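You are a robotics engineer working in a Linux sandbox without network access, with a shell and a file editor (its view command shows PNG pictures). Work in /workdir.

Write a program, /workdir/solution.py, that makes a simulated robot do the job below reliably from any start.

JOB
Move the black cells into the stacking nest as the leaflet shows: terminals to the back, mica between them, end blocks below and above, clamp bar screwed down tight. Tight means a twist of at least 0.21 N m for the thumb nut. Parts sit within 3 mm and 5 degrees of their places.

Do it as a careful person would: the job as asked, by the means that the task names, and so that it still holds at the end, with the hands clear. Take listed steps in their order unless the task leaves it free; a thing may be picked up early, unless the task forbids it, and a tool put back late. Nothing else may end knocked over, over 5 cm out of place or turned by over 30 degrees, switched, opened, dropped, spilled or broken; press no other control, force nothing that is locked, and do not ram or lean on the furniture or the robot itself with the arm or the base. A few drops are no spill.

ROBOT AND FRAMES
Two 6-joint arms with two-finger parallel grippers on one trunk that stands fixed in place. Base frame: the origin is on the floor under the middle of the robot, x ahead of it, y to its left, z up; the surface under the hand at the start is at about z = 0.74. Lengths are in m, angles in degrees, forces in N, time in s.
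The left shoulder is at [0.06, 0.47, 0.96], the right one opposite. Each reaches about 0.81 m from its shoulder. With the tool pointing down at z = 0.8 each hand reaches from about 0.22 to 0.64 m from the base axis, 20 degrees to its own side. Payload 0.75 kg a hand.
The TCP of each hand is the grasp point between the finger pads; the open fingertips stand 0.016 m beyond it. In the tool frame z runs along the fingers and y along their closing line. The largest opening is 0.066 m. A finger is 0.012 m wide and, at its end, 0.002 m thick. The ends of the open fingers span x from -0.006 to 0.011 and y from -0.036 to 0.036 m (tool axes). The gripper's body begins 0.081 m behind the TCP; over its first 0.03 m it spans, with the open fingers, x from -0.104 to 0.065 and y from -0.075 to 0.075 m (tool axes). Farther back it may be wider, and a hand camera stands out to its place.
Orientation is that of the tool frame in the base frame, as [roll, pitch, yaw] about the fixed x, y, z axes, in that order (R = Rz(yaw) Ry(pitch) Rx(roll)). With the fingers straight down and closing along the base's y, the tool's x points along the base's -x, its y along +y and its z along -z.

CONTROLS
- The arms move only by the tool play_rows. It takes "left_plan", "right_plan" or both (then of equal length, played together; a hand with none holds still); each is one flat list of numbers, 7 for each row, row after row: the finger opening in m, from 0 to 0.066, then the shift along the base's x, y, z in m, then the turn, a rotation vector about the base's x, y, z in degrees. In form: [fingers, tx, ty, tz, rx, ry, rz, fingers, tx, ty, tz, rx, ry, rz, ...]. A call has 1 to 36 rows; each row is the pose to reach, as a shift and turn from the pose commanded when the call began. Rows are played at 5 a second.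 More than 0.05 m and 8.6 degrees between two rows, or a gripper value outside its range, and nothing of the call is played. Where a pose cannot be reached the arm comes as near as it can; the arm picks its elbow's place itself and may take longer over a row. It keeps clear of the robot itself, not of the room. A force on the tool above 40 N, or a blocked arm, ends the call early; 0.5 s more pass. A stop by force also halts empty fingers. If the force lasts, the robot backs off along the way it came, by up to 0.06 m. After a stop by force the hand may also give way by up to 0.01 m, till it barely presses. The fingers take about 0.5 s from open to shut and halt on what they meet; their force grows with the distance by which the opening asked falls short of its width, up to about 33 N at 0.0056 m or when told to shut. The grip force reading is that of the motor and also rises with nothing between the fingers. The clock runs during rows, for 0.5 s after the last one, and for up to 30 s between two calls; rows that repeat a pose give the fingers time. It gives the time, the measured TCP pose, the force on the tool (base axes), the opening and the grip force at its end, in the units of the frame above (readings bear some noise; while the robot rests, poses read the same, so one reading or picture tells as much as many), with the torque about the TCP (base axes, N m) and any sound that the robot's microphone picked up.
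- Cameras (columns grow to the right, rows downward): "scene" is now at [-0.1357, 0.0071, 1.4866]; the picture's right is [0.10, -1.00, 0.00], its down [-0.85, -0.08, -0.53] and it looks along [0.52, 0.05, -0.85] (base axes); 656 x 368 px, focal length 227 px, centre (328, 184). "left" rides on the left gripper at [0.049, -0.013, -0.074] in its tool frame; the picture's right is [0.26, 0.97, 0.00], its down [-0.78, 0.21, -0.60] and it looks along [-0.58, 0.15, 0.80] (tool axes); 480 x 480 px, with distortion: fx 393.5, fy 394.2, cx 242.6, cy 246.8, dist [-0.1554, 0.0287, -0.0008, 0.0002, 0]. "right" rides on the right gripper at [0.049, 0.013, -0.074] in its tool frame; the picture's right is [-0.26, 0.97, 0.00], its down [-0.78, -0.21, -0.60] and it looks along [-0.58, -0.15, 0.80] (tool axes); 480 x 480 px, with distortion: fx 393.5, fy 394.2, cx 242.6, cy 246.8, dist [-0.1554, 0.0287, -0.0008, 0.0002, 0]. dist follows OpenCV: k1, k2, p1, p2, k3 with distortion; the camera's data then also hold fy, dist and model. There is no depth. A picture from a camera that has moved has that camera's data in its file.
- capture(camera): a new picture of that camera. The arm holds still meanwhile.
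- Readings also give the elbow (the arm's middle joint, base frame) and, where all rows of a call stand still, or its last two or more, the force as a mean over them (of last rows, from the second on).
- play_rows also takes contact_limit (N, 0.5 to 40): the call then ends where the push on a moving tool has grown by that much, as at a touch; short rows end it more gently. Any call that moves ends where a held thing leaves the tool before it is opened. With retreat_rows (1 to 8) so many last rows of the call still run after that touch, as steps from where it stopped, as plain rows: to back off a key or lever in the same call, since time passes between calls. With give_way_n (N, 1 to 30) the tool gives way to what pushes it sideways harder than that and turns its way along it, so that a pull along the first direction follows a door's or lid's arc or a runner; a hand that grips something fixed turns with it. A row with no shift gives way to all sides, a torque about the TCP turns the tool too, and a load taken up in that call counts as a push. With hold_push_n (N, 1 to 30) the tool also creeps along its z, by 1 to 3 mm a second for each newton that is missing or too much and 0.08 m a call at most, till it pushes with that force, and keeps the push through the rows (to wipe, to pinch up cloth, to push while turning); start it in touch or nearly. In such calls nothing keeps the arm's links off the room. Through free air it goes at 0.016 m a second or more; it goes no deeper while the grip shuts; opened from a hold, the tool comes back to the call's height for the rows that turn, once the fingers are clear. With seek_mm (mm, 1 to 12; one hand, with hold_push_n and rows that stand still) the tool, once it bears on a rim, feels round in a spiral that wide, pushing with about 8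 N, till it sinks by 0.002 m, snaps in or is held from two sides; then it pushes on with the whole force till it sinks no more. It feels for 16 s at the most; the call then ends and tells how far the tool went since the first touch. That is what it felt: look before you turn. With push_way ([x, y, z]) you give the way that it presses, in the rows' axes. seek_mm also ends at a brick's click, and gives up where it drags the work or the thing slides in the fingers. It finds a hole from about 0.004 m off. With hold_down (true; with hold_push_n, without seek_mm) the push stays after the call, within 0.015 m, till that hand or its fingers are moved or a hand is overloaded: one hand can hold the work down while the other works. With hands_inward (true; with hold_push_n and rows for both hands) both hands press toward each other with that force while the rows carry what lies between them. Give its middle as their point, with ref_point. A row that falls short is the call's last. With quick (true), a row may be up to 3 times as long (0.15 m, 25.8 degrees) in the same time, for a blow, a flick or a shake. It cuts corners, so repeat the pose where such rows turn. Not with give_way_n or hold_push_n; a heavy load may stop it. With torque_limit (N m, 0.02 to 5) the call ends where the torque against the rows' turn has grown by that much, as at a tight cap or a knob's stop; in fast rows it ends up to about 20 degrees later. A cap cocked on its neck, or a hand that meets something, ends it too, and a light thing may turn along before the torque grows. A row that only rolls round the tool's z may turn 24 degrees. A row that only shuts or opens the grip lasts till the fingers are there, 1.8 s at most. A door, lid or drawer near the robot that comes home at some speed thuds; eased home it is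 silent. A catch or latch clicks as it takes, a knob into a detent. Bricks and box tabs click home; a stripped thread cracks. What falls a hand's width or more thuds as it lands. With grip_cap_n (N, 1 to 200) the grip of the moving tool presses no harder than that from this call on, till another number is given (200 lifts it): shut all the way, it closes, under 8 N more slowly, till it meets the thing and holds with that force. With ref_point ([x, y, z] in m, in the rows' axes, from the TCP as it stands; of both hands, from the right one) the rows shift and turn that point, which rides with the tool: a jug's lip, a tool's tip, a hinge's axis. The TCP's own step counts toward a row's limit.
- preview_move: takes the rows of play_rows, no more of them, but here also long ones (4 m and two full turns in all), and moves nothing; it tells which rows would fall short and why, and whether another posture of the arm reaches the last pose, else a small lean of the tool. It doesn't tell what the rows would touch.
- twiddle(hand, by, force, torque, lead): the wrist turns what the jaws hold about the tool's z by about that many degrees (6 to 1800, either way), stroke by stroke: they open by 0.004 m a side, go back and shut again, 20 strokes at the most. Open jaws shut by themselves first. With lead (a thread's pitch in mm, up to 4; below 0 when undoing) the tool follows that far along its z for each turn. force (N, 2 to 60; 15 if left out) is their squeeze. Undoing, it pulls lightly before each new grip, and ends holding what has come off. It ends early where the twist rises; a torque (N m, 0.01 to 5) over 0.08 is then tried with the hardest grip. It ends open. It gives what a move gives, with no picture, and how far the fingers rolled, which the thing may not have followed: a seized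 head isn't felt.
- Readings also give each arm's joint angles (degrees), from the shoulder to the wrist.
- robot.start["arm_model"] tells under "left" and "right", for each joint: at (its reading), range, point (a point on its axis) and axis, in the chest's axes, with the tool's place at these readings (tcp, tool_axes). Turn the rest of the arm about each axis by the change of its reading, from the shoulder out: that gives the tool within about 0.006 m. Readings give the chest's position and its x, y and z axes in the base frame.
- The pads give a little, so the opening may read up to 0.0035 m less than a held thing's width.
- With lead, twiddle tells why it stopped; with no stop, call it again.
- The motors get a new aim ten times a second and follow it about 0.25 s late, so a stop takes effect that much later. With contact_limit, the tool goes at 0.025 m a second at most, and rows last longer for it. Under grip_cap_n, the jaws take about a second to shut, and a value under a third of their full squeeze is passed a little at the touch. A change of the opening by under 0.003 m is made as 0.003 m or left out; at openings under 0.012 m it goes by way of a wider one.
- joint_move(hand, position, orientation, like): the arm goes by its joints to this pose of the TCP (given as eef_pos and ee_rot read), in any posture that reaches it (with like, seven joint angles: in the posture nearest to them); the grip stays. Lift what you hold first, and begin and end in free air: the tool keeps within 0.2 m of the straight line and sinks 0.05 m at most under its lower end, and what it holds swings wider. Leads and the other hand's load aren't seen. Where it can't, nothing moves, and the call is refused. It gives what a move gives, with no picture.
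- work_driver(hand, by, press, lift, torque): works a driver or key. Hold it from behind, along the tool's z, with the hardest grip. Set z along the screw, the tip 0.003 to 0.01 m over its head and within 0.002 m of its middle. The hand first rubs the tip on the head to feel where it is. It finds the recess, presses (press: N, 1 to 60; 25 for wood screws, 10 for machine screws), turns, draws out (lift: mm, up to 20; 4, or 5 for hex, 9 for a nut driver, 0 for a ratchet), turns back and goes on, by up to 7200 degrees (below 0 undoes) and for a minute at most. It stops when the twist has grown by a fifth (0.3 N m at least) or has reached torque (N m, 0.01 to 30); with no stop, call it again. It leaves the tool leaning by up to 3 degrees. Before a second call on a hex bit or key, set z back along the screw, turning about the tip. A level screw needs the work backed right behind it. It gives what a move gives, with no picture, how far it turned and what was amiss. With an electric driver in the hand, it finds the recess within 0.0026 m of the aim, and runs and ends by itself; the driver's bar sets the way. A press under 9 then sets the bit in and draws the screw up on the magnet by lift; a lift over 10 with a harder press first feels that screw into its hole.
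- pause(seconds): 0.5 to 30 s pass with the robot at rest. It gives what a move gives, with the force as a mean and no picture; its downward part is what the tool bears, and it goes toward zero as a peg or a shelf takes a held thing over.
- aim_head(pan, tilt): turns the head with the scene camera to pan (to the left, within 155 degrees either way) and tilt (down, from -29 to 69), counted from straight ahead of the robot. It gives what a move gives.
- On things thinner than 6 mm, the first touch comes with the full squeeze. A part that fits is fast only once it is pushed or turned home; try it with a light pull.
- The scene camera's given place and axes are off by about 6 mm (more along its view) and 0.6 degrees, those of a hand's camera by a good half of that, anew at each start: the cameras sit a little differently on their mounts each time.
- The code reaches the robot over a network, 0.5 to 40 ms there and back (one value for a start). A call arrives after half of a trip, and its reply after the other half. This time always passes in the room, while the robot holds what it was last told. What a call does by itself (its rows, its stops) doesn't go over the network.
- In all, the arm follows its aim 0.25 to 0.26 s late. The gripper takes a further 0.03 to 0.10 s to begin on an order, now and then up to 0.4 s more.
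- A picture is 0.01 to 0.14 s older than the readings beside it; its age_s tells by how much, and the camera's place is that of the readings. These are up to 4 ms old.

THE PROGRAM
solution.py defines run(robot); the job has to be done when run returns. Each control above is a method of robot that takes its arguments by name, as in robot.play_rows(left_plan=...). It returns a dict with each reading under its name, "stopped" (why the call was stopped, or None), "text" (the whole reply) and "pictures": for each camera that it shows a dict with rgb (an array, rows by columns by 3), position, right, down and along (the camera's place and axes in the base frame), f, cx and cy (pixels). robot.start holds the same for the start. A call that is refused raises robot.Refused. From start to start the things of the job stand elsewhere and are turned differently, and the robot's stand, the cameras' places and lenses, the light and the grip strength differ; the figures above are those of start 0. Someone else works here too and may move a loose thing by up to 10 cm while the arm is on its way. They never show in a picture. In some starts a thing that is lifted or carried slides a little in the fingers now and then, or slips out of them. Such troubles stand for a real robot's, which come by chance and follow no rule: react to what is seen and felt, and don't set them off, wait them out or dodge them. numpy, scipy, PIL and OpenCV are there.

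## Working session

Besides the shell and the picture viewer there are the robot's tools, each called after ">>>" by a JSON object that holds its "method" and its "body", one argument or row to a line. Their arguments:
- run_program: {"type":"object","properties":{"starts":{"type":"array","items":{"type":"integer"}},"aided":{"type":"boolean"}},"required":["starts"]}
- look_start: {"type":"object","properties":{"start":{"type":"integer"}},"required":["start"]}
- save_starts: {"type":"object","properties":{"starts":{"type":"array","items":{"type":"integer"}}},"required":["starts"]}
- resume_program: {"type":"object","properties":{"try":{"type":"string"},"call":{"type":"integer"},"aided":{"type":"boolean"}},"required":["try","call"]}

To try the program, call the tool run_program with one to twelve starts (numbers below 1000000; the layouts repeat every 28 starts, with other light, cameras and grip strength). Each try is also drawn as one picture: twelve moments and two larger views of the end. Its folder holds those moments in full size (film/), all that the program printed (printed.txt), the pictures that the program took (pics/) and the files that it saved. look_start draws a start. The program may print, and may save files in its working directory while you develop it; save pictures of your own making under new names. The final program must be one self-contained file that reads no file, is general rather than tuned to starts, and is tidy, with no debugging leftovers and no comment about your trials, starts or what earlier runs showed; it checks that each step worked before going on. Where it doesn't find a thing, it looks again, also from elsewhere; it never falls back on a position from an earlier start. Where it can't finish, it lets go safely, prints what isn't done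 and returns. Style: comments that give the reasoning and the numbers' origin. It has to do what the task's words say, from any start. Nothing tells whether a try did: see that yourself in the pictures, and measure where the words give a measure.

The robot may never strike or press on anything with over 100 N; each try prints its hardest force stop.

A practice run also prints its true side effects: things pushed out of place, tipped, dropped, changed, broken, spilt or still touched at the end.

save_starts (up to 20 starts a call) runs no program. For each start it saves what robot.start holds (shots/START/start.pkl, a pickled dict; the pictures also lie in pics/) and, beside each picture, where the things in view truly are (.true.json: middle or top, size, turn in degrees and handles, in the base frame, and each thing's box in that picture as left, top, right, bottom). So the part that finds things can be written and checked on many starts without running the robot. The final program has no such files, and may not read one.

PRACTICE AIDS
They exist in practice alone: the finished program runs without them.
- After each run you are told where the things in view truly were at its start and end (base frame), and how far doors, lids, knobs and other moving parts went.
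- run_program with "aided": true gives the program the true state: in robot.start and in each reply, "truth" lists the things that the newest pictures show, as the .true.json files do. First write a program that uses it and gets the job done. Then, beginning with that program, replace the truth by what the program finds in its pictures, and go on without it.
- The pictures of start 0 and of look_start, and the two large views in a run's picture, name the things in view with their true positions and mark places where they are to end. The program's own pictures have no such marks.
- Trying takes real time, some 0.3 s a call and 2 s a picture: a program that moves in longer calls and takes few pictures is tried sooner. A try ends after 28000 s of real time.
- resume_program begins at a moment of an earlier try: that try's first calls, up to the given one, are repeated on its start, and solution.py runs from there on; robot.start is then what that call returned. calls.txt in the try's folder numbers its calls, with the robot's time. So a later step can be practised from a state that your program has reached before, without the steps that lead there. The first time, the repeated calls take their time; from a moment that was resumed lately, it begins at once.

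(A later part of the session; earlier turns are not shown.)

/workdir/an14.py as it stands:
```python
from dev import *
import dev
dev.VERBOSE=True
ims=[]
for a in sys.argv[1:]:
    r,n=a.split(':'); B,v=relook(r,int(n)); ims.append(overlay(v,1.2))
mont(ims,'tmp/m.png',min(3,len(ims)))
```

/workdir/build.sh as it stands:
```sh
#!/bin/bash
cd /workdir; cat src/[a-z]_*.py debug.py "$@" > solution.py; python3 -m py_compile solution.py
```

```bash
cd /workdir && cat src/a_head.py src/b_vision.py src/c_shapes.py
```

```text
"""Stack six cells with mica and end blocks in the stacking nest and clamp them."""
import itertools

import cv2
import numpy as np
from scipy.linalg import block_diag
from scipy.ndimage import maximum_filter
from scipy.optimize import linprog
from scipy.spatial import ConvexHull
from scipy.spatial.transform import Rotation

# ---------------------------------------------------------------------------
# Poses are 4 x 4 matrices. Lengths are in m, angles in degrees.
# ---------------------------------------------------------------------------
MM = 0.001


def pose(p=(0, 0, 0), R=None):
    T = np.eye(4)
    T[:3, 3] = p
    if R is not None:
        T[:3, :3] = R
    return T


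def shift(x=0.0, y=0.0, z=0.0):
    return pose((x, y, z))


def turn(axis, degrees):
    c, s = np.cos(np.radians(degrees)), np.sin(np.radians(degrees))
    i, j = {"x": (1, 2), "y": (2, 0), "z": (0, 1)}[axis]
    T = np.eye(4)
    T[i, i], T[i, j], T[j, i], T[j, j] = c, -s, s, c
    return T


def inv(T):
    return pose(-T[:3, :3].T @ T[:3, 3], T[:3, :3].T)


def apply(T, points):
    return np.asarray(points, float) @ T[:3, :3].T + T[:3, 3]


def nudged(T, step):
    """T shifted by step[:3] and turned about its own origin by step[3:] (rad, outer axes)."""
    return pose(T[:3, 3] + step[:3], cv2.Rodrigues(np.array(step[3:], float))[0] @ T[:3, :3])


def between(A, B):
    """The step for which nudged(A, step) is B."""
    return np.r_[B[:3, 3] - A[:3, 3], Rotation.from_matrix(B[:3, :3] @ A[:3, :3].T).as_rotvec()]


def about(point, T):
    """The motion T, made about a point in place of the origin."""
    return pose(point) @ T @ pose(-np.asarray(point))


def heading(T):
    return np.degrees(np.arctan2(T[1, 0], T[0, 0]))


def upright(T):
    return pose(T[:3, 3]) @ turn("z", heading(T))


def wrap(degrees, period=360.0):
    return (degrees + period / 2) % period - period / 2


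def spread(mm, degrees):
    """Standard deviations of a pose, as a step."""
    return np.r_[np.broadcast_to(mm, 3) * MM, np.radians(np.broadcast_to(degrees, 3))]


def raised(T, height):
    return shift(z=height) @ T


# ---------------------------------------------------------------------------
# Seeing: the known shapes are drawn into a picture and moved until their
# outlines lie on the picture's edges.
# ---------------------------------------------------------------------------
# Colour of each stuff as (log brightness, red against green, green against
# blue), see Picture.colour, and how much its brightness varies with the gloss.
STUFFS = {
    "unknown": ((5.0, 0.0, 0.0), 9.0),
    "green": ((4.94, -0.90, 0.18), 0.20),
    "orange": ((5.04, 0.95, 1.60), 0.30),
    "bore": ((4.20, 0.95, 1.60), 0.20),
    "tan": ((5.25, 0.42, 0.36), 0.20),
    "black": ((3.95, 0.00, 0.00), 0.35),
    "finger": ((3.85, 0.00, 0.05), 0.20),
    "grey": ((4.80, 0.00, -0.06), 0.15),
    "metal": ((5.25, 0.00, -0.05), 0.30),
    "white": ((5.45, 0.00, 0.00), 0.15),
    "red": ((4.85, 2.90, 0.00), 0.25),
}
STUFF = {name: i for i, name in enumerate(STUFFS)}
COLOUR = np.array([c for c, _ in STUFFS.values()])
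COLOUR_SD = np.array([(sd, 0.15 + sd * (sd > 1), 0.15 + sd * (sd > 1)) for _, sd in STUFFS.values()])


class Solid:
    """The convex hull of some points, of one stuff."""

    def __init__(self, points, stuff, outline=True):
        self.points = np.array(points, float)
        self.stuff = STUFF[stuff]
        self.outline = outline          # False: it only hides what is behind it
        hull = ConvexHull(self.points)
        _, first, face = np.unique(np.round(hull.equations, 5) + 0.0, axis=0, return_index=True,
                                   return_inverse=True)
        self.planes = hull.equations[first]
        edges = [(*np.delete(corners, k), face[i], face[j])
                 for i, corners in enumerate(hull.simplices)
                 for k, j in enumerate(hull.neighbors[i]) if i < j and face[i] != face[j]]
        self.edges = np.array(edges)


def box(x, y, z, stuff, outline=True):
    """A box from ranges in mm."""
    return Solid(np.array(list(itertools.product(x, y, z))) * MM, stuff, outline)


def cylinder(x, y, radius, z, stuff, outline=True, sides=24):
    """An upright cylinder, in mm."""
    a = np.arange(sides) * 2 * np.pi / sides
    return Solid([(MM * (x + radius * np.cos(t)), MM * (y + radius * np.sin(t)), MM * h) for t in a for h in z],
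                 stuff, outline)


class Thing:
    """Solids at a pose. With a spread the pose is fitted, else it is taken as known.

    The pose of a thing that rides with the camera is in the tool's frame."""

    def __init__(self, solids, T, sd=None, rides=False):
        self.solids, self.T, self.sd, self.rides = solids, T, sd, rides
        self.expected = T
        self.seen = self.matched = 0    # outline points in view, and those found on an edge
        self.sd_left = sd

    @property
    def share(self):
        """The share of its outline that was found; a few points alone count for little."""
        return self.matched / (self.seen + 5)


class Picture:
    """A camera's picture, freed of its distortion."""

    def __init__(self, data):
        rgb = np.ascontiguousarray(data["rgb"])
        self.f, self.centre = data["f"], np.array([data["cx"], data["cy"]], float)
        self.valid = np.ones(rgb.shape[:2], bool)
        if "dist" in data:
            rim = 24                    # px that the corners move out
            K = np.array([[self.f, 0, data["cx"]], [0, data["fy"], data["cy"]], [0, 0, 1]])
            self.centre += rim
            flat = np.array([[self.f, 0, self.centre[0]], [0, self.f, self.centre[1]], [0, 0, 1]])
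            size = (rgb.shape[1] + 2 * rim, rgb.shape[0] + 2 * rim)
            mx, my = cv2.initUndistortRectifyMap(K, np.array(data["dist"], float), None, flat, size, cv2.CV_32FC1)
            self.valid = (mx > 1) & (my > 1) & (mx < rgb.shape[1] - 2) & (my < rgb.shape[0] - 2)
            rgb = cv2.remap(rgb, mx, my, cv2.INTER_CUBIC, borderMode=cv2.BORDER_REPLICATE)
        self.rgb = rgb.astype(np.float32)
        self.size = np.array(rgb.shape[1::-1])
        R, G, B = cv2.split(cv2.GaussianBlur(self.rgb, (0, 0), 0.7))
        self.colour = cv2.merge([np.log((R + G + B) / 3 + 25), 6 * (R - G) / (R + G + 40), 3 * (G - B) / (G + B + 40)])
        u, _, vt = np.linalg.svd(np.array([data["right"], data["down"], data["along"]], float).T)
        self.T = pose(data["position"], u @ vt)
        # Reaches are given for a hand's camera; the head's shows the bench about four times as coarsely.
        self.scale = 1.0 if "dist" in data else 0.25

    def stuffs(self):
        """The likeliest stuff at each pixel. The bench's green tells the light's strength and cast."""
        green = (self.colour[..., 1] < -0.45) & (abs(self.colour[..., 2] - 0.2) < 0.4) & (self.colour[..., 0] > 4.3)
        light = np.median(self.colour[green], 0) - COLOUR[STUFF["green"]] if green.sum() > 500 else 0
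        plain = np.array([STUFF[name] for name in ("green", "orange", "tan", "black", "grey", "metal", "red")])
        return plain[np.argmin([(((self.colour - light - COLOUR[s]) / COLOUR_SD[s]) ** 2).sum(-1) for s in plain], 0)]

    def pixel(self, X):
        return X[..., :2] / np.maximum(X[..., 2:], 1e-3) * self.f + self.centre

    def ray(self, uv):
        uv = np.asarray(uv, float)
        return np.concatenate([(uv - self.centre) / self.f, np.ones(uv.shape[:-1] + (1,))], -1)

    def inside(self, uv):
        i = np.clip(np.round(uv), 0, self.size - 1).astype(int)
        return ((uv > 1) & (uv < self.size - 2)).all(-1) & self.valid[i[..., 1], i[..., 0]]


def pick(image, uv):
    """The image's values at rows of points."""
    return cv2.remap(image, np.asarray(uv, np.float32), None, cv2.INTER_LINEAR, borderMode=cv2.BORDER_REPLICATE)


class View:
    """Things before a camera.

    tool is the pose that carries the camera, doubt its covariance, mount the camera's pose on it."""

    NEAR = 0.02                         # nothing is drawn nearer to the camera than this

    def __init__(self, picture, things, tool, mount, doubt):
        self.picture, self.things, self.tool, self.mount, self.doubt = picture, things, tool, mount, doubt
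        self.expected = tool

    def relative(self, thing):
        return inv(self.mount) @ (thing.T if thing.rides else inv(self.tool) @ thing.T)

    def cast(self, uv):
        """Depth, stuff and thing (-1 for none) that the rays through these pixels meet first."""
        rays = self.picture.ray(uv)
        depth, stuff, owner = np.full(len(uv), 9.0), np.zeros(len(uv), int), np.full(len(uv), -1)
        for n, thing in enumerate(self.things):
            T = self.relative(thing)
            eye = inv(T)[:3, 3]
            for solid in thing.solids:
                X = apply(T, solid.points)
                if X[:, 2].max() < self.NEAR:
                    continue
                some = np.arange(len(uv))
                if X[:, 2].min() > 0.002:
                    corners = self.picture.pixel(X)
                    lo, hi = corners.min(0), corners.max(0)
                    some = np.flatnonzero((uv[:, 0] > lo[0]) & (uv[:, 0] < hi[0])
                                          & (uv[:, 1] > lo[1]) & (uv[:, 1] < hi[1]))
                    if not len(some):
                        continue
                rate = rays[some] @ (T[:3, :3] @ solid.planes[:, :3].T) + 1e-12
                t = -(solid.planes[:, :3] @ eye + solid.planes[:, 3]) / rate
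                enter, leave = np.where(rate < 0, t, 0).max(1), np.where(rate > 0, t, 9).min(1)
                hit = (enter < leave) & (enter < depth[some])
                depth[some[hit]], stuff[some[hit]], owner[some[hit]] = enter[hit], solid.stuff, n
        return depth, stuff, owner

    def outlines(self, step=5.0, only=None):
        """Points every step px along the visible borders between stuffs that differ clearly."""
        pic, ends, who = self.picture, [], []
        step, clear = max(step * pic.scale, 2), max(2.5 * pic.scale, 1.5)
        for n, thing in enumerate(self.things):
            if only not in (None, thing):
                continue
            T = self.relative(thing)
            eye = inv(T)[:3, 3]
            for solid in thing.solids:
                if solid.outline:
                    facing = solid.planes[:, :3] @ eye + solid.planes[:, 3] > 0
                    e = np.flatnonzero(facing[solid.edges[:, 2]] | facing[solid.edges[:, 3]])
                    ends.append(apply(T, solid.points)[solid.edges[e, :2]])
                    who.append(np.full(len(e), n))
        ends, who = np.concatenate(ends), np.concatenate(who)
        # Cut each edge to the part that is in view.
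        lo, hi = np.zeros(len(ends)), np.ones(len(ends))
        left, right = pic.ray([[0, 0], pic.size])
        for normal, offset in (((0, 0, 1), self.NEAR), ((1, 0, -left[0]), 0), ((-1, 0, right[0]), 0),
                               ((0, 1, -left[1]), 0), ((0, -1, right[1]), 0)):
            a, b = (ends @ np.array(normal, float) - offset).T
            t = a / (a - b + 1e-12)
            lo, hi = np.where(a < 0, np.maximum(lo, np.where(b < 0, 2, t)), lo), np.where(b < 0, np.minimum(hi, t), hi)
        keep = lo < hi
        ends, who, lo, hi = ends[keep], who[keep], lo[keep, None], hi[keep, None]
        A, B = (ends[:, 0] + t * (ends[:, 1] - ends[:, 0]) for t in (lo, hi))
        along = pic.pixel(B) - pic.pixel(A)
        length = np.linalg.norm(along, axis=1) + 1e-9
        count = (length / step + 0.6).astype(int)
        i = np.repeat(np.arange(len(A)), count)
        s = (np.arange(len(i)) - np.repeat(np.cumsum(count) - count, count) + 0.5) / count[i]
        t = (s / B[i, 2] / (s / B[i, 2] + (1 - s) / A[i, 2]))[:, None]
        X, who = A[i] + t * (B[i] - A[i]), who[i]
        uv, normal = pic.pixel(X), (along[:, ::-1] * (1, -1) / length[:, None])[i]
        # A border counts where this edge makes it and both stuffs reach on for some pixels.
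        offsets = np.array([0.15, -0.15, clear, -clear])[:, None, None]
        depth, stuff, owner = (v.reshape(4, -1) for v in self.cast((uv + offsets * normal).reshape(-1, 2)))
        nearest = depth[:2].min(0)
        mean, var = COLOUR[stuff[0]] - COLOUR[stuff[1]], COLOUR_SD[stuff[0]] ** 2 + COLOUR_SD[stuff[1]] ** 2
        contrast = (mean ** 2 / var).sum(1)
        mine = np.where(depth[0] < depth[1], owner[0], owner[1]) == who
        good = ((abs(nearest - X[:, 2]) < 15 * MM) & mine & (stuff[0] == stuff[2]) & (stuff[1] == stuff[3])
                & (contrast > 1.5) & pic.inside(uv + 3 * normal) & pic.inside(uv - 3 * normal))
        poses = np.array([inv(self.relative(thing)) for thing in self.things])[who[good]]
        run = np.einsum("nij,nj->ni", poses[:, :3, :3], (B - A)[i[good]])
        return {"local": np.einsum("nij,nj->ni", poses[:, :3, :3], X[good]) + poses[:, :3, 3],
                "thing": who[good], "uv": uv[good], "normal": normal[good],
                "crosswise": abs(run[:, 1]) < 0.9 * np.linalg.norm(run, axis=1),
                "probe": (mean / var / np.maximum(contrast, 1e-9)[:, None])[good]}

    def find_edges(self, marks, reach):
        """For each outline point: where across it the expected change of colour is, and how sure that is."""
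        pic = self.picture
        s = np.arange(-reach - 3, reach + 3.1)
        line = marks["uv"][:, None] + s[:, None] * marks["normal"][:, None]
        level = np.einsum("nsc,nc->ns", pick(pic.colour, line), marks["probe"])
        jump = (level[:, 5:-1] - level[:, 1:-5] + 2 * (level[:, 4:-2] - level[:, 2:-4])) / 2.4
        peak = np.ones(jump.shape, bool)
        peak[:, 1:] &= jump[:, 1:] >= jump[:, :-1]
        peak[:, :-1] &= jump[:, :-1] >= jump[:, 1:]
        merit = np.minimum(jump, 0.9) * np.exp(-0.5 * (s[3:-3] / (0.9 * reach)) ** 2) * peak * pic.inside(line[:, 3:-3])
        best = merit.argmax(1)
        sure = np.clip((jump[np.arange(len(best)), best] - 0.08) / 0.35, 0, 1) * (merit.max(1) > 0)
        # To a fraction of a pixel: the share of either side's colour on a short line across the edge.
        across = s[3:-3][best][:, None] + np.linspace(-2.5, 2.5, 11)
        rgb = pick(pic.rgb, marks["uv"][:, None] + across[..., None] * marks["normal"][:, None])
        slope = np.einsum("nsc,nc->ns", np.diff(rgb, axis=1), rgb[:, -1] - rgb[:, 0])
        slope = np.maximum(slope - 0.3 * slope.max(1, keepdims=True), 0) + 1e-9
        found = (slope * (across[:, 1:] - 0.25)).sum(1) / slope.sum(1)
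        return marks["uv"] + found[:, None] * marks["normal"], sure

    def residuals(self, marks, target, free):
        """Distances (px) of the outline points from their edges, and their slopes by all free poses."""
        res, J = np.zeros(len(target)), np.zeros((len(target), 6 + 6 * len(free)))
        for n in np.unique(marks["thing"]):
            thing, m = self.things[n], marks["thing"] == n
            camera = self.mount if thing.rides else self.tool @ self.mount
            P = apply(thing.T, marks["local"][m])
            X, normal = apply(inv(camera), P), marks["normal"][m]
            res[m] = ((self.picture.pixel(X) - target[m]) * normal).sum(1)
            g = np.c_[normal, -(normal * X[:, :2]).sum(1) / X[:, 2]] * (self.picture.f / X[:, 2:]) @ camera[:3, :3].T
            if not thing.rides:
                J[m, :6] = -np.c_[g, np.cross(P - self.tool[:3, 3], g)]
            if n in free:
                k = 6 + 6 * free.index(n)
                J[m, k:k + 6] = np.c_[g, np.cross(P - thing.T[:3, 3], g)]
        return res, J

    def fit(self, only=None):
        """Move the tool and the free things, or only one thing, until the outlines lie on the edges."""
        free = [n for n, thing in enumerate(self.things) if thing.sd is not None and only in (None, thing)]
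        H = prior = block_diag(np.linalg.inv(self.doubt), *(np.diag(self.things[n].sd ** -2.0) for n in free))
        first = 6 if only else 0
        for reach in np.maximum(np.round(self.picture.scale * np.array([14, 9, 6, 4, 3])), 2):
            marks = self.outlines(only=only)
            if not len(marks["uv"]):
                break
            target, sure = self.find_edges(marks, reach)
            for scale in (0.6 * reach, 0.35 * reach, 0.25 * reach):
                res, J = self.residuals(marks, target, free)
                # Neighbouring points err together, so each counts as if it were good to 1.5 px only.
                weight = sure / (1 + (res / scale) ** 2) ** 2 / max(1.5, 0.4 * reach) ** 2
                off = np.concatenate([between(self.expected, self.tool)]
                                     + [between(self.things[n].expected, self.things[n].T) for n in free])
                H = J.T @ (weight[:, None] * J) + prior
                step = np.zeros(len(H))
                step[first:] = -np.linalg.solve(H[first:, first:], (J.T @ (weight * res) + prior @ off)[first:])
                self.tool = nudged(self.tool, step[:6])
                for k, n in enumerate(free):
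                    self.things[n].T = nudged(self.things[n].T, step[6 + 6 * k:12 + 6 * k])
            on_edge = (abs(self.residuals(marks, target, free)[0]) < 1.5) & (sure > 0.15)
            for n, thing in enumerate(self.things):
                if only in (None, thing):
                    thing.seen, thing.matched = (marks["thing"] == n).sum(), on_edge[marks["thing"] == n].sum()
        covariance = np.linalg.inv(H)
        self.doubt_left = covariance[:6, :6]
        for k, n in enumerate(free):
            self.things[n].sd_left = np.sqrt(np.diag(covariance))[6 + 6 * k:12 + 6 * k]
        return self

    def merit(self, thing):
        """What speaks for a thing's pose: the outline points on an edge less the others, also of what it hides or bares."""
        marks = self.outlines()
        if not len(marks["uv"]):
            return 0
        target, sure = self.find_edges(marks, max(round(4 * self.picture.scale), 2))
        near = np.where(marks["thing"] == self.things.index(thing), 1.5, max(3 * self.picture.scale, 1.5))
        return np.where((np.linalg.norm(target - marks["uv"], axis=1) < near) & (sure > 0.15), 1, -1).sum()

    def ends_fit(self, n, T):
        """With thing n at this pose: the points of its crosswise outlines that are near an edge, less the others."""
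        thing = self.things[n]
        self.things[n] = Thing(thing.solids, T, rides=thing.rides)
        marks = self.outlines(only=self.things[n])
        self.things[n] = thing
        if not marks["crosswise"].any():
            return 0
        sure = self.find_edges(marks, max(round(4 * self.picture.scale), 2))[1]
        return np.where(sure > 0.3, 1, -1)[marks["crosswise"]].sum()

    def best_shift(self, marks, reach, rolls, width):
        """The roll (degrees) and shift (px) in the picture that lay the outline points best on their edges."""
        soft = cv2.GaussianBlur(self.picture.colour, (0, 0), 0.5 * width)
        line = np.arange(-int(reach / width), int(reach / width) + 0.1) * width
        shifts = np.stack(np.meshgrid(line, line), -1).reshape(-1, 2)
        middle = marks["uv"].mean(0)
        best = (-np.inf, 0.0, np.zeros(2), middle)
        for roll in rolls:
            uv = (marks["uv"] - middle) @ turn("z", roll)[:2, :2].T + middle
            uv = uv[:, None] + shifts
            side = width * marks["normal"][:, None]
            jump = np.einsum("nsc,nc->ns", pick(soft, uv + side) - pick(soft, uv - side), marks["probe"])
            merit = np.clip(jump, -0.3, 0.7).mean(0) - 0.03 * (shifts ** 2).sum(1) / reach ** 2
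            if merit.max() > best[0]:
                best = (merit.max(), roll, shifts[merit.argmax()], middle)
        return best

    def search(self, reach, rolls=(0,), thing=None, width=3.0):
        """A coarse search that brings the tool, or else one thing, near enough for fit."""
        marks = self.outlines(10.0 if thing is None else 5.0, thing)
        index = [n for n, other in enumerate(self.things) if (other is thing if thing else not other.rides)]
        chosen = np.flatnonzero(np.isin(marks["thing"], index))
        if len(chosen) < 8:
            return 0.0
        marks = {key: value[chosen[::1 + len(chosen) // 400]] for key, value in marks.items()}
        merit, roll, move, middle = self.best_shift(marks, reach * self.picture.scale, rolls, max(width * self.picture.scale, 1.2))
        target = (marks["uv"] - middle) @ turn("z", roll)[:2, :2].T + middle + move
        free, prior = (index, np.diag(thing.sd ** -2.0)) if thing else ([], np.linalg.inv(self.doubt))
        for _ in range(3):
            parts = [self.residuals({**marks, "normal": np.tile(axis, (len(target), 1))}, target, free)
                     for axis in np.eye(2)]
            res, J = np.concatenate([p[0] for p in parts]), np.concatenate([p[1] for p in parts])[:, -6:]
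            off = between(thing.expected, thing.T) if thing else between(self.expected, self.tool)
            weight = 1 / len(target)
            step = -np.linalg.solve(weight * J.T @ J + prior, weight * J.T @ res + prior @ off)
            if thing:
                thing.T = nudged(thing.T, step)
            else:
                self.tool = nudged(self.tool, step)
        return merit


# ---------------------------------------------------------------------------
# Shapes, in mm, as measured in close pictures. The bench frame has its origin
# on the bench under the nest's middle, x to the back and y to the left. A part
# has its origin in its middle, x across it (a cell's terminals at +x), y along.
# ---------------------------------------------------------------------------
BENCH_Z = 0.74
NEST_FLOOR = 22 * MM
GUIDE_Y, GUIDE_TOP = 63.4 * MM, 151 * MM    # where the corner guides begin, and their height
STUD_Y, STUD_TOP = 97 * MM, 171 * MM
RAILS = (-160, -260, -335, -435)
POCKETS = [(x, y) for y in (207, 380) for x in (-97, -7, 83)]
SIZE = {kind: np.array(size) * MM for kind, size in {
    "block": (52, 148, 12), "cell": (52, 148, 14), "mica": (52, 148, 3), "bar": (24, 220, 12),
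    "nut": (30, 30, 18)}.items()}
STACK = ["block"] + ["cell", "mica"] * 5 + ["cell", "block"]


def fixture_solids():
    """Nest, feed plate with its pockets, and rails."""
    solids = [box((-69, 69), (-121, 123), (0, 8.6), "grey"), box((-152, 129), (123, 462), (0, 8.6), "grey"),
              box((-55, 55), (-117, 117), (8.6, 22.2), "metal")]
    for sx, sy in itertools.product((-1, 1), repeat=2):
        # A corner guide: two liners that leave 54 x 150 mm and flare at the top, a post and its gusset.
        side = [(x, y, z) for y in (63.4, 79.5) for x, z in ((27, 22), (32.2, 22), (32.2, 150.7), (30, 150.7), (27, 144))]
        end = [(x, y, z) for x in (16.4, 26.5) for y, z in ((74.7, 22), (79.8, 22), (79.8, 150.7), (77.6, 150.7), (74.7, 144))]
        post = list(itertools.product((32.2, 38.3), (63.5, 79.2), (22, 147.2)))
        gusset = [(x, y, z) for y in (69, 74) for x, z in ((38.3, 22), (53.8, 22), (38.3, 85))]
        solids += [Solid(np.array(points) * (sx, sy, 1) * MM, stuff)
                   for points, stuff in ((side, "black"), (end, "black"), (post, "orange"), (gusset, "orange"))]
    for y in (-96.9, 96.9):
        solids += [cylinder(0, y, 8.5, (22, 144.3), "metal"), cylinder(0, y, 3.7, (144.3, 171), "metal")]
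    for (x, y), s in itertools.product(POCKETS, (-1, 1)):
        solids += [box((x - 21.8, x + 21.2), (y + s * 52.8, y + s * 79.5), (8.6, 16), "orange"),
                   box((x - 21.8, x + 21.2), (y + s * 75.9, y + s * 79.5), (16, 20), "orange")]
    return solids + [box((-169.5, 144.5), (y - 4.5, y + 4.5), (0, 10), "metal") for y in RAILS]


FIXTURE = fixture_solids()
BENCH = [box((-220, 280), (-520, 520), (-30, -4), "green", False)]     # drawn low, so as not to hide a part fitted too low
SOLIDS = {
    "cell": [box((-26, 26), (-74, 74), (-7, 7), "black"), box((-18.4, 8.3), (-35.3, 35.3), (6, 7.1), "white"),
             box((17, 27), (30, 54), (-7, 7.1), "red"), box((17, 27), (-54, -30), (-7, 7.1), "white"),
             box((-26.2, -25), (-72, 72), (-5.5, 5.5), "grey")],
    "mica": [box((-26, 26), (-74, 74), (-1.5, 1.5), "tan")],
    "block": [box((-26, 26), (-74, 74), (-6, 6), "metal")],
    "bar": [box((-12, 12), (-110, 110), (-6, 6), "orange")]
           + [cylinder(0, y, 4.6, (5, 6.05), "bore", sides=12) for y in (-96.9, 96.9)],
    "nut": [cylinder(0, 0, 15, (-4.5, 9), "black"), cylinder(0, 0, 8.5, (-9, -4.5), "black")],
}


def finger_solids(opening):
    """The fingers in the tool's frame. They taper to their ends; farther up they only hide the view."""
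    end = [(x, y, 15.7) for x in (-1, 9) for y in (0, 1.5)]
    middle = [(-14.9, 3.6, -25), (-14.9, 19, -25), (17, 5, -25), (17, 19.6, -25)]
    root = [(x, y, -42) for x in (-21.5, 21.5) for y in (5, 26)] + [(x, y, -72) for x in (-19, 19) for y in (7, 26)]
    return [Solid((np.array(points) * MM + (0, opening / 2, 0)) * (1, s, 1), "finger", outline)
            for s in (-1, 1) for points, outline in ((end + middle, True), (middle + root, False))]
```

```bash
cd /workdir && cat src/f_bench.py && cat dev.py
```

```text
# ---------------------------------------------------------------------------
# The bench with what is known to lie on it.
# ---------------------------------------------------------------------------
ROUGHLY = spread([6, 6, 1.5], [2, 2, 5])                # how well a part's pose is known from afar
AMPLE = 36 * MM                                         # room on the way: a stretched arm sags by 20 mm as it sets off


class Part:
    def __init__(self, kind, T, sd):
        self.kind, self.size = kind, SIZE[kind]
        self.T, self.sd = T, sd         # in the base frame; while it is held, in the tool's
        self.placed = self.tight = False
        self.taken_at = None            # the tool's pose when it gripped the part
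        self.seen, self.share = 0, 0.0  # how it showed in the last picture, see Thing

    @property
    def boxes(self):
        if self.kind == "nut":          # four strips make an octagon
            return Boxes([turn("z", yaw) for yaw in (0, 45, 90, 135)], [self.size * (0.5, 0.2, 0.5)] * 4)
        return Boxes(np.eye(4), self.size / 2)


class Bench:
    def __init__(self, robot):
        self.robot = robot
        self.arms = [Arm(robot, "left"), Arm(robot, "right")]
        self.T, self.parts, self.backdrop = None, [], Boxes()

    def lying(self):
        return [part for part in self.parts if all(part is not arm.held for arm in self.arms)]

    def loose(self, kind=None):
        return [part for part in self.parts if not part.placed and kind in (None, part.kind)]

    def obstacles(self, *without, fixed=True):
        return sum((part.boxes.at(part.T) for part in self.lying() if part not in without),
                   (FIXTURE_BOXES + self.backdrop).at(self.T) + DECK if fixed and self.T is not None else Boxes())

    def in_the_nest(self, part):
        return (abs(apply(inv(self.T), part.T[:3, 3])[:2]) < (55 * MM, 115 * MM)).all()

    def resting(self, part, T):
        """The pose in which the part would lie at T's place and heading: its middle as low as what is under it allows."""
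        T, support = upright(T), self.obstacles(part, fixed=False) + FIXTURE_BOXES.at(self.T)
        grid = np.array([(x, y, 0) for x in np.linspace(-0.5, 0.5, 14) for y in np.linspace(-0.47, 0.47, 25)]) * part.size
        if part.kind == "nut":          # it stands on its boss
            T[2, 3] = np.median(support.top(apply(T, grid / 2))) + part.size[2] / 2
            return T
        under = support.top(apply(T, grid))
        # The underside is the plane over all these points that is lowest in the middle.
        z, a, b = linprog([1, 0, 0], -np.c_[np.ones(len(grid)), grid[:, :2]], -under, bounds=(None, None)).x
        T[2, 3] = z + part.size[2] / 2 * np.sqrt(1 + a * a + b * b)
        return T @ turn("y", -np.degrees(np.arctan(a))) @ turn("x", np.degrees(np.arctan(b)))

    def room(self, arm, q, obstacles, opening, far=0.03):
        """The least distance of the arm from the obstacles, for rows of angles."""
        tool, link, forearm = arm.links(q)
        fingers, body = finger_boxes(opening), body_boxes(arm.side)
        return np.min([gaps(tool, fingers, obstacles, far) + 3 * MM,        # their boxes are ample
                       gaps(tool, body, obstacles, far), gaps(link, LINK_BOXES, obstacles, far),
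                       gaps(forearm, FOREARM_BOXES, obstacles, far),
                       gaps(forward(arm.shoulder, q)[0], fingers + body, DECK, far)], 0)    # the robot goes by its readings

    def ways_to_lie(self, part, T):
        """The poses in which the part may rest about there: near an edge it may have tipped or not."""
        ways = []
        for x, y in ((0, 0), (7, 0), (-7, 0), (0, 7), (0, -7)):
            way = self.resting(part, shift(x * MM, y * MM) @ T)
            way[:2, 3] = T[:2, 3]
            if all(abs(between(way, other) / spread(3, 3)).max() > 1 for other in ways):
                ways.append(way)
        return ways + [way @ turn("z", 180) for way in ways if part.kind == "cell"]

    def match(self, view, n, guesses, reach, spares=(), slides=False):
        """Fit the view's thing n from each guess of a pose and spread, and keep the best; spares serve where none fits well.

        slides: it is long, so that its sides also fit where it has shifted along them."""
        best, most = view.things[n], -np.inf

        def attempt(T, sd, reach, handicap):
            nonlocal best, most
            view.things[n] = thing = Thing(best.solids, T, sd, best.rides)
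            view.search(reach, (-6, -3, 0, 3, 6), thing)
            view.fit(thing)
            merit = view.merit(thing)
            say('     guess', thing.matched, thing.seen, merit, u(between(guesses[0][0], thing.T))) if VERBOSE else 0  # DEV
            if merit > most + (3 + 0.05 * best.seen) * handicap:    # earlier guesses are likelier
                best, most = thing, merit
            view.things[n] = best

        for T, sd in guesses:
            attempt(T, sd, reach, 1)
        for T, sd in spares:
            if best.share <= 0.72:
                attempt(T, sd, reach, 2.5)
        ends = view.ends_fit(n, best.T) if slides else np.inf
        if ends < 4:
            shifted = [best.T @ shift(y=y * MM) for y in sorted(range(-100, 101, 2), key=abs)]
            fits = [view.ends_fit(n, T) for T in shifted]
            SLID.append((ends, max(fits), sorted(range(-100, 101, 2), key=abs)[np.argmax(fits)]))  # DEV
            if max(fits) >= 4:          # the more of its ends is amiss, the more readily it is taken to have shifted
                attempt(shifted[np.argmax(fits)], spread(2, 1), 3, max(1 + ends / 5, 0))

    def guesses(self, arm, part, unsure):
        """Likely poses of a part with their spreads, and less likely ones."""
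        loosely = spread(5, 6)
        if part is not arm.held:
            likely = [(T, ROUGHLY) for T in self.ways_to_lie(part, part.T)] if unsure else [(part.T, part.sd)]
            return likely, [] if part.placed else [(part.T, spread(8, 10))]
        # The pads turn a part square and push it to the middle. It slips most easily by turning about the closing line.
        across = part.T[:3, 0] * np.sign(part.T[1, 0])
        square = about(TIP, pose(R=Rotation.align_vectors([(0, 1, 0)], [across])[0].as_matrix())) @ part.T
        square[1, 3] = 0
        likely = ([(square, spread(3, 4)), (part.T, spread(3, 4))] if unsure
                  else [(part.T, spread(0.3, 0.25)), (part.T, spread(2, [1, 3, 1]))])
        slipped = [about(TIP, turn("y", angle)) @ square for angle in (0, 8, -8, 18, -18, 30, -30, 45, -45, 65, -65)]
        slipped[3:3] = [square @ shift(y=y * MM) for y in (12, -12)]
        return likely, [(T, loosely) for T in slipped]

    def look(self, arm, focus=None, unsure=False, calibrate=False):
        """Take a picture with the arm's camera and correct the poses of the tool and of the parts in view.

        The part in focus is searched for more widely; unsure: it may also lie in another way than was thought."""
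        debug_before(self, arm, focus, unsure, calibrate)  # DEV
        picture = Picture(self.robot.capture(camera=arm.name)["pictures"][arm.name])
        arm.read = picture.T @ inv(arm.told_mount)
        arm.q = backward(arm.shoulder, arm.read)[0]
        doubt, slopes = arm.expect()
        parts = self.lying() + [arm.held] * (arm.held is not None)
        fingers = Thing(finger_solids(arm.opening), np.eye(4), spread(3, 0.2) if calibrate else None, True)
        view = View(picture, [Thing(SOLIDS[part.kind], part.T, part.sd, part is arm.held) for part in parts]
                    + [fingers, Thing(BENCH + FIXTURE, self.T)], arm.tool, arm.mount, doubt)
        if np.degrees(np.sqrt(doubt.diagonal()[3:].max())) > 1.5:
            view.search(70, (-8, -4, 0, 4, 8), width=5)
        view.search(21, (-2, 0, 2))
        if calibrate:
            view.search(33, thing=fingers)
        if focus:
            likely, spares = self.guesses(arm, focus, unsure)
            self.match(view, parts.index(focus), likely, 45 if unsure else 24, spares,
                       slides=focus.kind != "nut" and not focus.placed)
        view.fit()
        if calibrate:                   # the fingers are where the tool is: what differs is the camera's place
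            view.mount, view.tool, fingers.T = inv(fingers.T) @ arm.mount, view.tool @ fingers.T, np.eye(4)
            arm.mount = view.mount
        arm.learn(view, slopes)
        for part, thing in zip(parts, view.things):
            part.seen, part.share = thing.seen, thing.share
            near = np.linalg.norm(view.relative(thing)[:3, 3]) < 0.42      # from farther off a fit is no better than ROUGHLY
            if thing.share > (0.45 if part is focus else 0.6) and (near or part is focus):
                part.T, part.sd = thing.T, np.maximum(thing.sd_left, spread(1, 0.7))
        debug_view(self, arm, view, focus and view.things[parts.index(focus)])  # DEV
        return view

    def travel(self, arm, goal, opening=None):
        """Go to a true pose: straight up as far as needed, across by the joints, straight down."""
        obstacles, start = self.obstacles(), arm.tool
        wide = max(arm.opening, opening or 0)

        def room(q):
            held = gaps(arm.links(q)[0], arm.held.boxes.at(arm.held.T), obstacles, AMPLE) if arm.held else 1.0
            return np.minimum(self.room(arm, q, obstacles, wide, AMPLE), held)

        ends = room(np.vstack([arm.q, arm.angles(goal)]))
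        for height in min(start[2, 3], goal[2, 3]) + np.arange(0, 0.36, 0.02):
            a, b = (raised(T, max(0, height - T[2, 3])) for T in (start, goal))
            up = arm.line(a, start, 14)
            down = np.vstack([arm.line(b, goal, 14)[::-1], arm.angles(goal)])
            count = int(abs(down[0] - up[-1]).max() / 1.5) + 2
            across = np.linspace(up[-1], down[0], count)
            # Near its ends the way may be as tight as the ends are; farther off it needs ample room.
            tcp = arm.links(across)[0][:, :3, 3]
            need = np.minimum(AMPLE, np.minimum(ends[0] + 0.6 * np.linalg.norm(tcp - start[:3, 3], axis=1),
                                                ends[1] + 0.5 * np.linalg.norm(tcp - goal[:3, 3], axis=1)))
            if ((room(across) >= need - MM).all() and room(up).min() >= min(ends[0], 4 * MM) - 2 * MM
                    and room(down).min() >= min(ends[1], 4 * MM) - 2 * MM):
                stopped = arm.follow(np.vstack([up, across, down]), opening)
                if stopped:
                    raise Trouble(f"the {arm.name} arm was stopped on its way: {stopped}")
                return
        raise Trouble(f"no free way for the {arm.name} arm")

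    def rise(self, arm, height):
        """Go up, and a little aside where that gives more room: a hand that rubs on a guide jams if it is pulled straight up."""
        obstacles, best = self.obstacles(), (-np.inf, None)
        for x, y in itertools.product((0, -5 * MM, 5 * MM), repeat=2):
            aside = shift(x, y, min(height, 20 * MM)) @ arm.tool
            path = np.vstack([arm.line(aside), arm.line(raised(aside, max(height - 20 * MM, 0)), aside)])
            room = np.minimum(self.room(arm, path, obstacles, arm.opening), 9 * MM)
            if arm.held:
                room = np.minimum(room, gaps(arm.links(path)[0], arm.held.boxes.at(arm.held.T), obstacles) + 8 * MM)
            best = max(best, (room.mean() - 0.2 * np.hypot(x, y), path), key=lambda pair: pair[0])
        return arm.follow(best[1], pace=0.5, free=False)

    def park(self, arm):
        """Fold the arm at its own side, out of the other's way and of the head camera's view."""
        if not arm.parked:
            self.travel(arm, arm.links(np.array([5 * arm.side, -5, 105, 0, 80, 0]))[0][0])
            arm.parked = True

    def go_and_see(self, arm, point, focus=None, calibrate=False):
        """Look at a point, clear of the fingers, from as upright a pose as the arm reaches. Returns the view, or None."""
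        away = np.degrees(np.arctan2(*(point - arm.shoulder)[1::-1]))
        for lean, distance in itertools.product(range(-10, 56, 5), (0.32, 0.38)):
            R = (turn("z", away) @ turn("y", 180 - lean))[:3, :3]
            T = pose(point - R @ (arm.mount[:3, 3] + distance * np.array([-0.38, 0, 0.92])), R)
            q = arm.angles(T)
            if ((q > LOWEST + 20) & (q < HIGHEST - 10)).all() and self.room(arm, q, self.obstacles(), 0.066)[0] > 25 * MM:
                self.use(arm)
                self.travel(arm, T, 0.066)
                return self.look(arm, focus, focus is not None, calibrate)
        return None

    def use(self, arm):
        """Make way for this arm."""
        for other in self.arms:
            if other is not arm:
                self.park(other)
import pickle,json,sys,time,glob
for _f in sorted(glob.glob('/workdir/src/[a-z]_*.py'))+['/workdir/debug.py']: exec(compile(open(_f).read(),_f,'exec'))
from mont import mont
def toolpose(r,h): return pose(r[h+'_eef_pos'],Rotation.from_euler('xyz',r[h+'_ee_rot'],degrees=True).as_matrix())
class Fake:
    Refused=KeyError
    def joint_move(s,**k): raise KeyError
    def __init__(s,n): s.start=pickle.load(open(f'/workdir/shots/{n}/start.pkl','rb'))
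def truths(n):
    TT={}
    for c in('scene','left','right'):
        for t in json.load(open(f'/workdir/shots/{n}/pics/000_{c}.true.json'))['things']: TT[tuple(t['centre'])]=t
    return list(TT.values())
def truebench(n):
    B=Bench(Fake(n)); TT=truths(n)
    c=np.array([t['centre'] for t in TT if t['name']=='black cell']).mean(0)
    B.T=shift(round(c[0]+0.007,2),round(c[1]-0.2935,2),0.74)
    B.parts=[Part(KIND[t['name']],truthpose(t),spread([2,2,1],[1,1,2])) for t in TT]
    for p,t in zip(B.parts,TT):
        if t['tilt']>1: p.T=B.resting(p,p.T)
    return B
def loadpic(f):
    d=json.load(open(f[:-4]+'.json')); d['rgb']=cv2.imread(f)[:,:,::-1]; return d
class Replay:
    calls=0; start={}
    def __init__(s,f): s.f=f
    def capture(s,camera): return {'pictures':{camera:loadpic(s.f)}}
def relook(run,n):
    run=glob.glob(f'/workdir/runs/{run}*')[0]; before=pickle.load(open(run+'/log.pkl','rb'))[2]
    k=[b[0] for b in before].index(n); _,st,a,f,unsure,cal=before[k]
    pics=[p for p in sorted(glob.glob(run+'/pics/*.png'),key=lambda p:int(os.path.basename(p).split('_')[0])) if 'scene' not in p and '/000_' not in p]
    B=restore(Replay(pics[k]),st); return B,B.look(B.arms[a],None if f is None else B.parts[f],unsure,cal)
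```

```bash
cd /workdir && python3 an14.py 037_start76:141 037_start76:142 037_start76:143 037_start75:4 037_start60:124 2>&1 | tail -60
```

```text
         guess 33 176 303 [ 0.  -0.1 -0.   0.   0.  -0. ]
         guess 82 161 425 [-0.1  0.4  0.3  0.   5.2  0.1]
         guess 128 168 528 [-0.6 -0.1  1.1 -0.8  6.8  0.3]
         guess 150 180 549 [ 5.6 -0.6  4.7 -0.6  6.8  0.4]
  look0 c480 right fix 229/240 d=[-0.1  0.2  0.4  0.1 -0.   0. ] | 150/181 d=[-0.7  0.1 -0.4  0.2 -0.   0.1]
         guess 124 177 471 [-0.  -0.   0.  -0.  -0.   0.1]
         guess 129 178 478 [-0.3  0.1  0.6 -0.1 -0.9  0.2]
         guess 129 178 478 [-0.3  0.1  0.6 -0.2 -0.9  0.1]
         guess 132 179 488 [ 5.5 -0.4  4.3  1.6 -1.   1.2]
         guess 128 178 478 [ 0.4  0.   0.9 -0.4 -0.9  0. ]
         guess 128 184 478 [10.  -0.7  6.6 -0.2 -0.9  0.1]
         guess 123 183 463 [-10.6   0.9  -5.4  -0.2  -0.9   0.2]
         guess 73 181 316 [-3.  -1.6  3.7 -2.2 12.3  5.3]
         guess 80 170 356 [ 2.8 -0.6 -1.  -0.5 -5.8  1. ]
         guess 54 172 211 [-4.2 -2.6  5.8 -2.5 23.  10.1]
         guess 72 168 232 [  3.7  -0.7  -1.2  -4.3 -28.1   3.1]
         guess 19 122 122 [-4.5 -0.6 11.2 -1.3 37.3  3.2]
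         guess 63 163 161 [ 12.3  -2.2  -3.4  -6.4 -48.2   6.5]
         guess 10 86 -54 [-2.8 -0.7 16.2 -1.  63.6  2.5]
         guess 11 125 -146 [ 11.3   1.2  -1.9  -2.2 -66.2  -0.3]
         guess 137 182 492 [ 6.1 -0.4  4.3  0.  -0.9  0.2]
  look1 c485 right fix 209/227 d=[-0.2  0.  -0.4 -0.1 -0.   0. ] | 139/183 d=[ 0.8  0.   1.4  0.  -0.8  0.2]
         guess 135 170 550 [ 0.  -0.  -0.  -0.1 -0.1  0.2]
         guess 135 170 550 [ 0.  -0.  -0.  -0.1 -0.2  0.2]
         guess 144 176 564 [ 6.4 -0.5  3.6 -0.1 -0.2  0.2]
  look2 c487 right fix 246/252 d=[ 0.2  0.  -0.   0.   0.  -0. ] | 142/174 d=[-0.6  0.  -0.3  0.  -0.1  0. ]
         guess 108 108 714 [ 2.6 -1.4 -0.2  0.3  0.7 -0.2]
         guess 124 128 724 [  2.4  -1.7  -1.8   4.  -15.8   2. ]
  look3 c15 right fix 165/224 d=[ 0.9 -0.7  0.6  0.  -0.1 -0.1] | 123/126 d=[ 3.  -0.3 -0.8 -2.3 -0.3  0.9]
         guess 197 199 395 [-0.3  0.4  1.2 -1.5 -0.1 -0.5]
         guess 197 199 395 [-0.3  0.4  1.2 -1.5 -0.1 -0.5]
  look4 c424 left fix 69/107 d=[ 0.2 -0.1  0.2  0.  -0.1 -0.1] | 199/200 d=[-0.2  0.2  1.  -0.3  0.1 -0.1]
```

View /workdir/tmp/m.png

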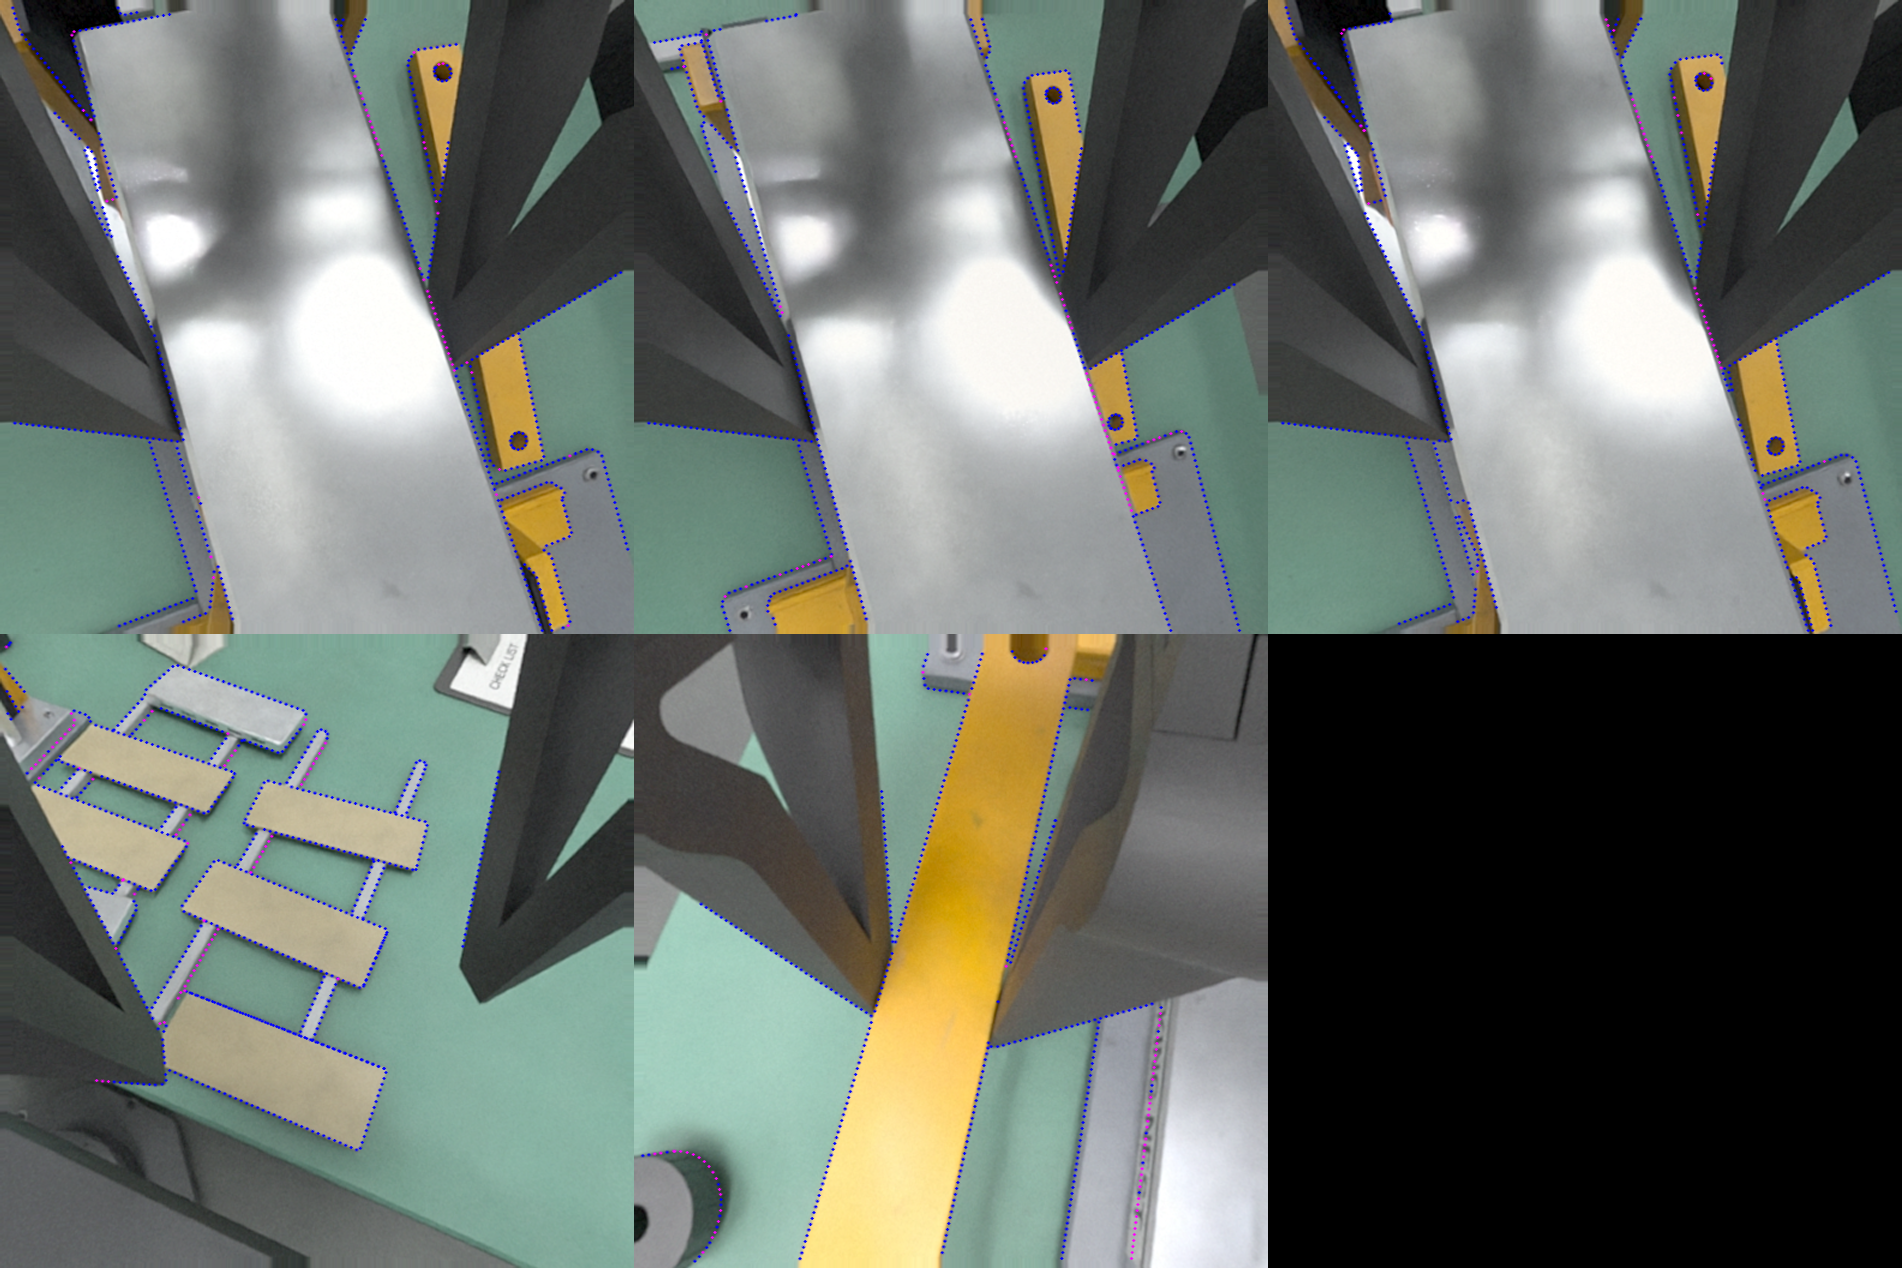

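```bash
cd /workdir && ./build.sh && cp -r src tmp/src_038
```

```text
(no output)
```

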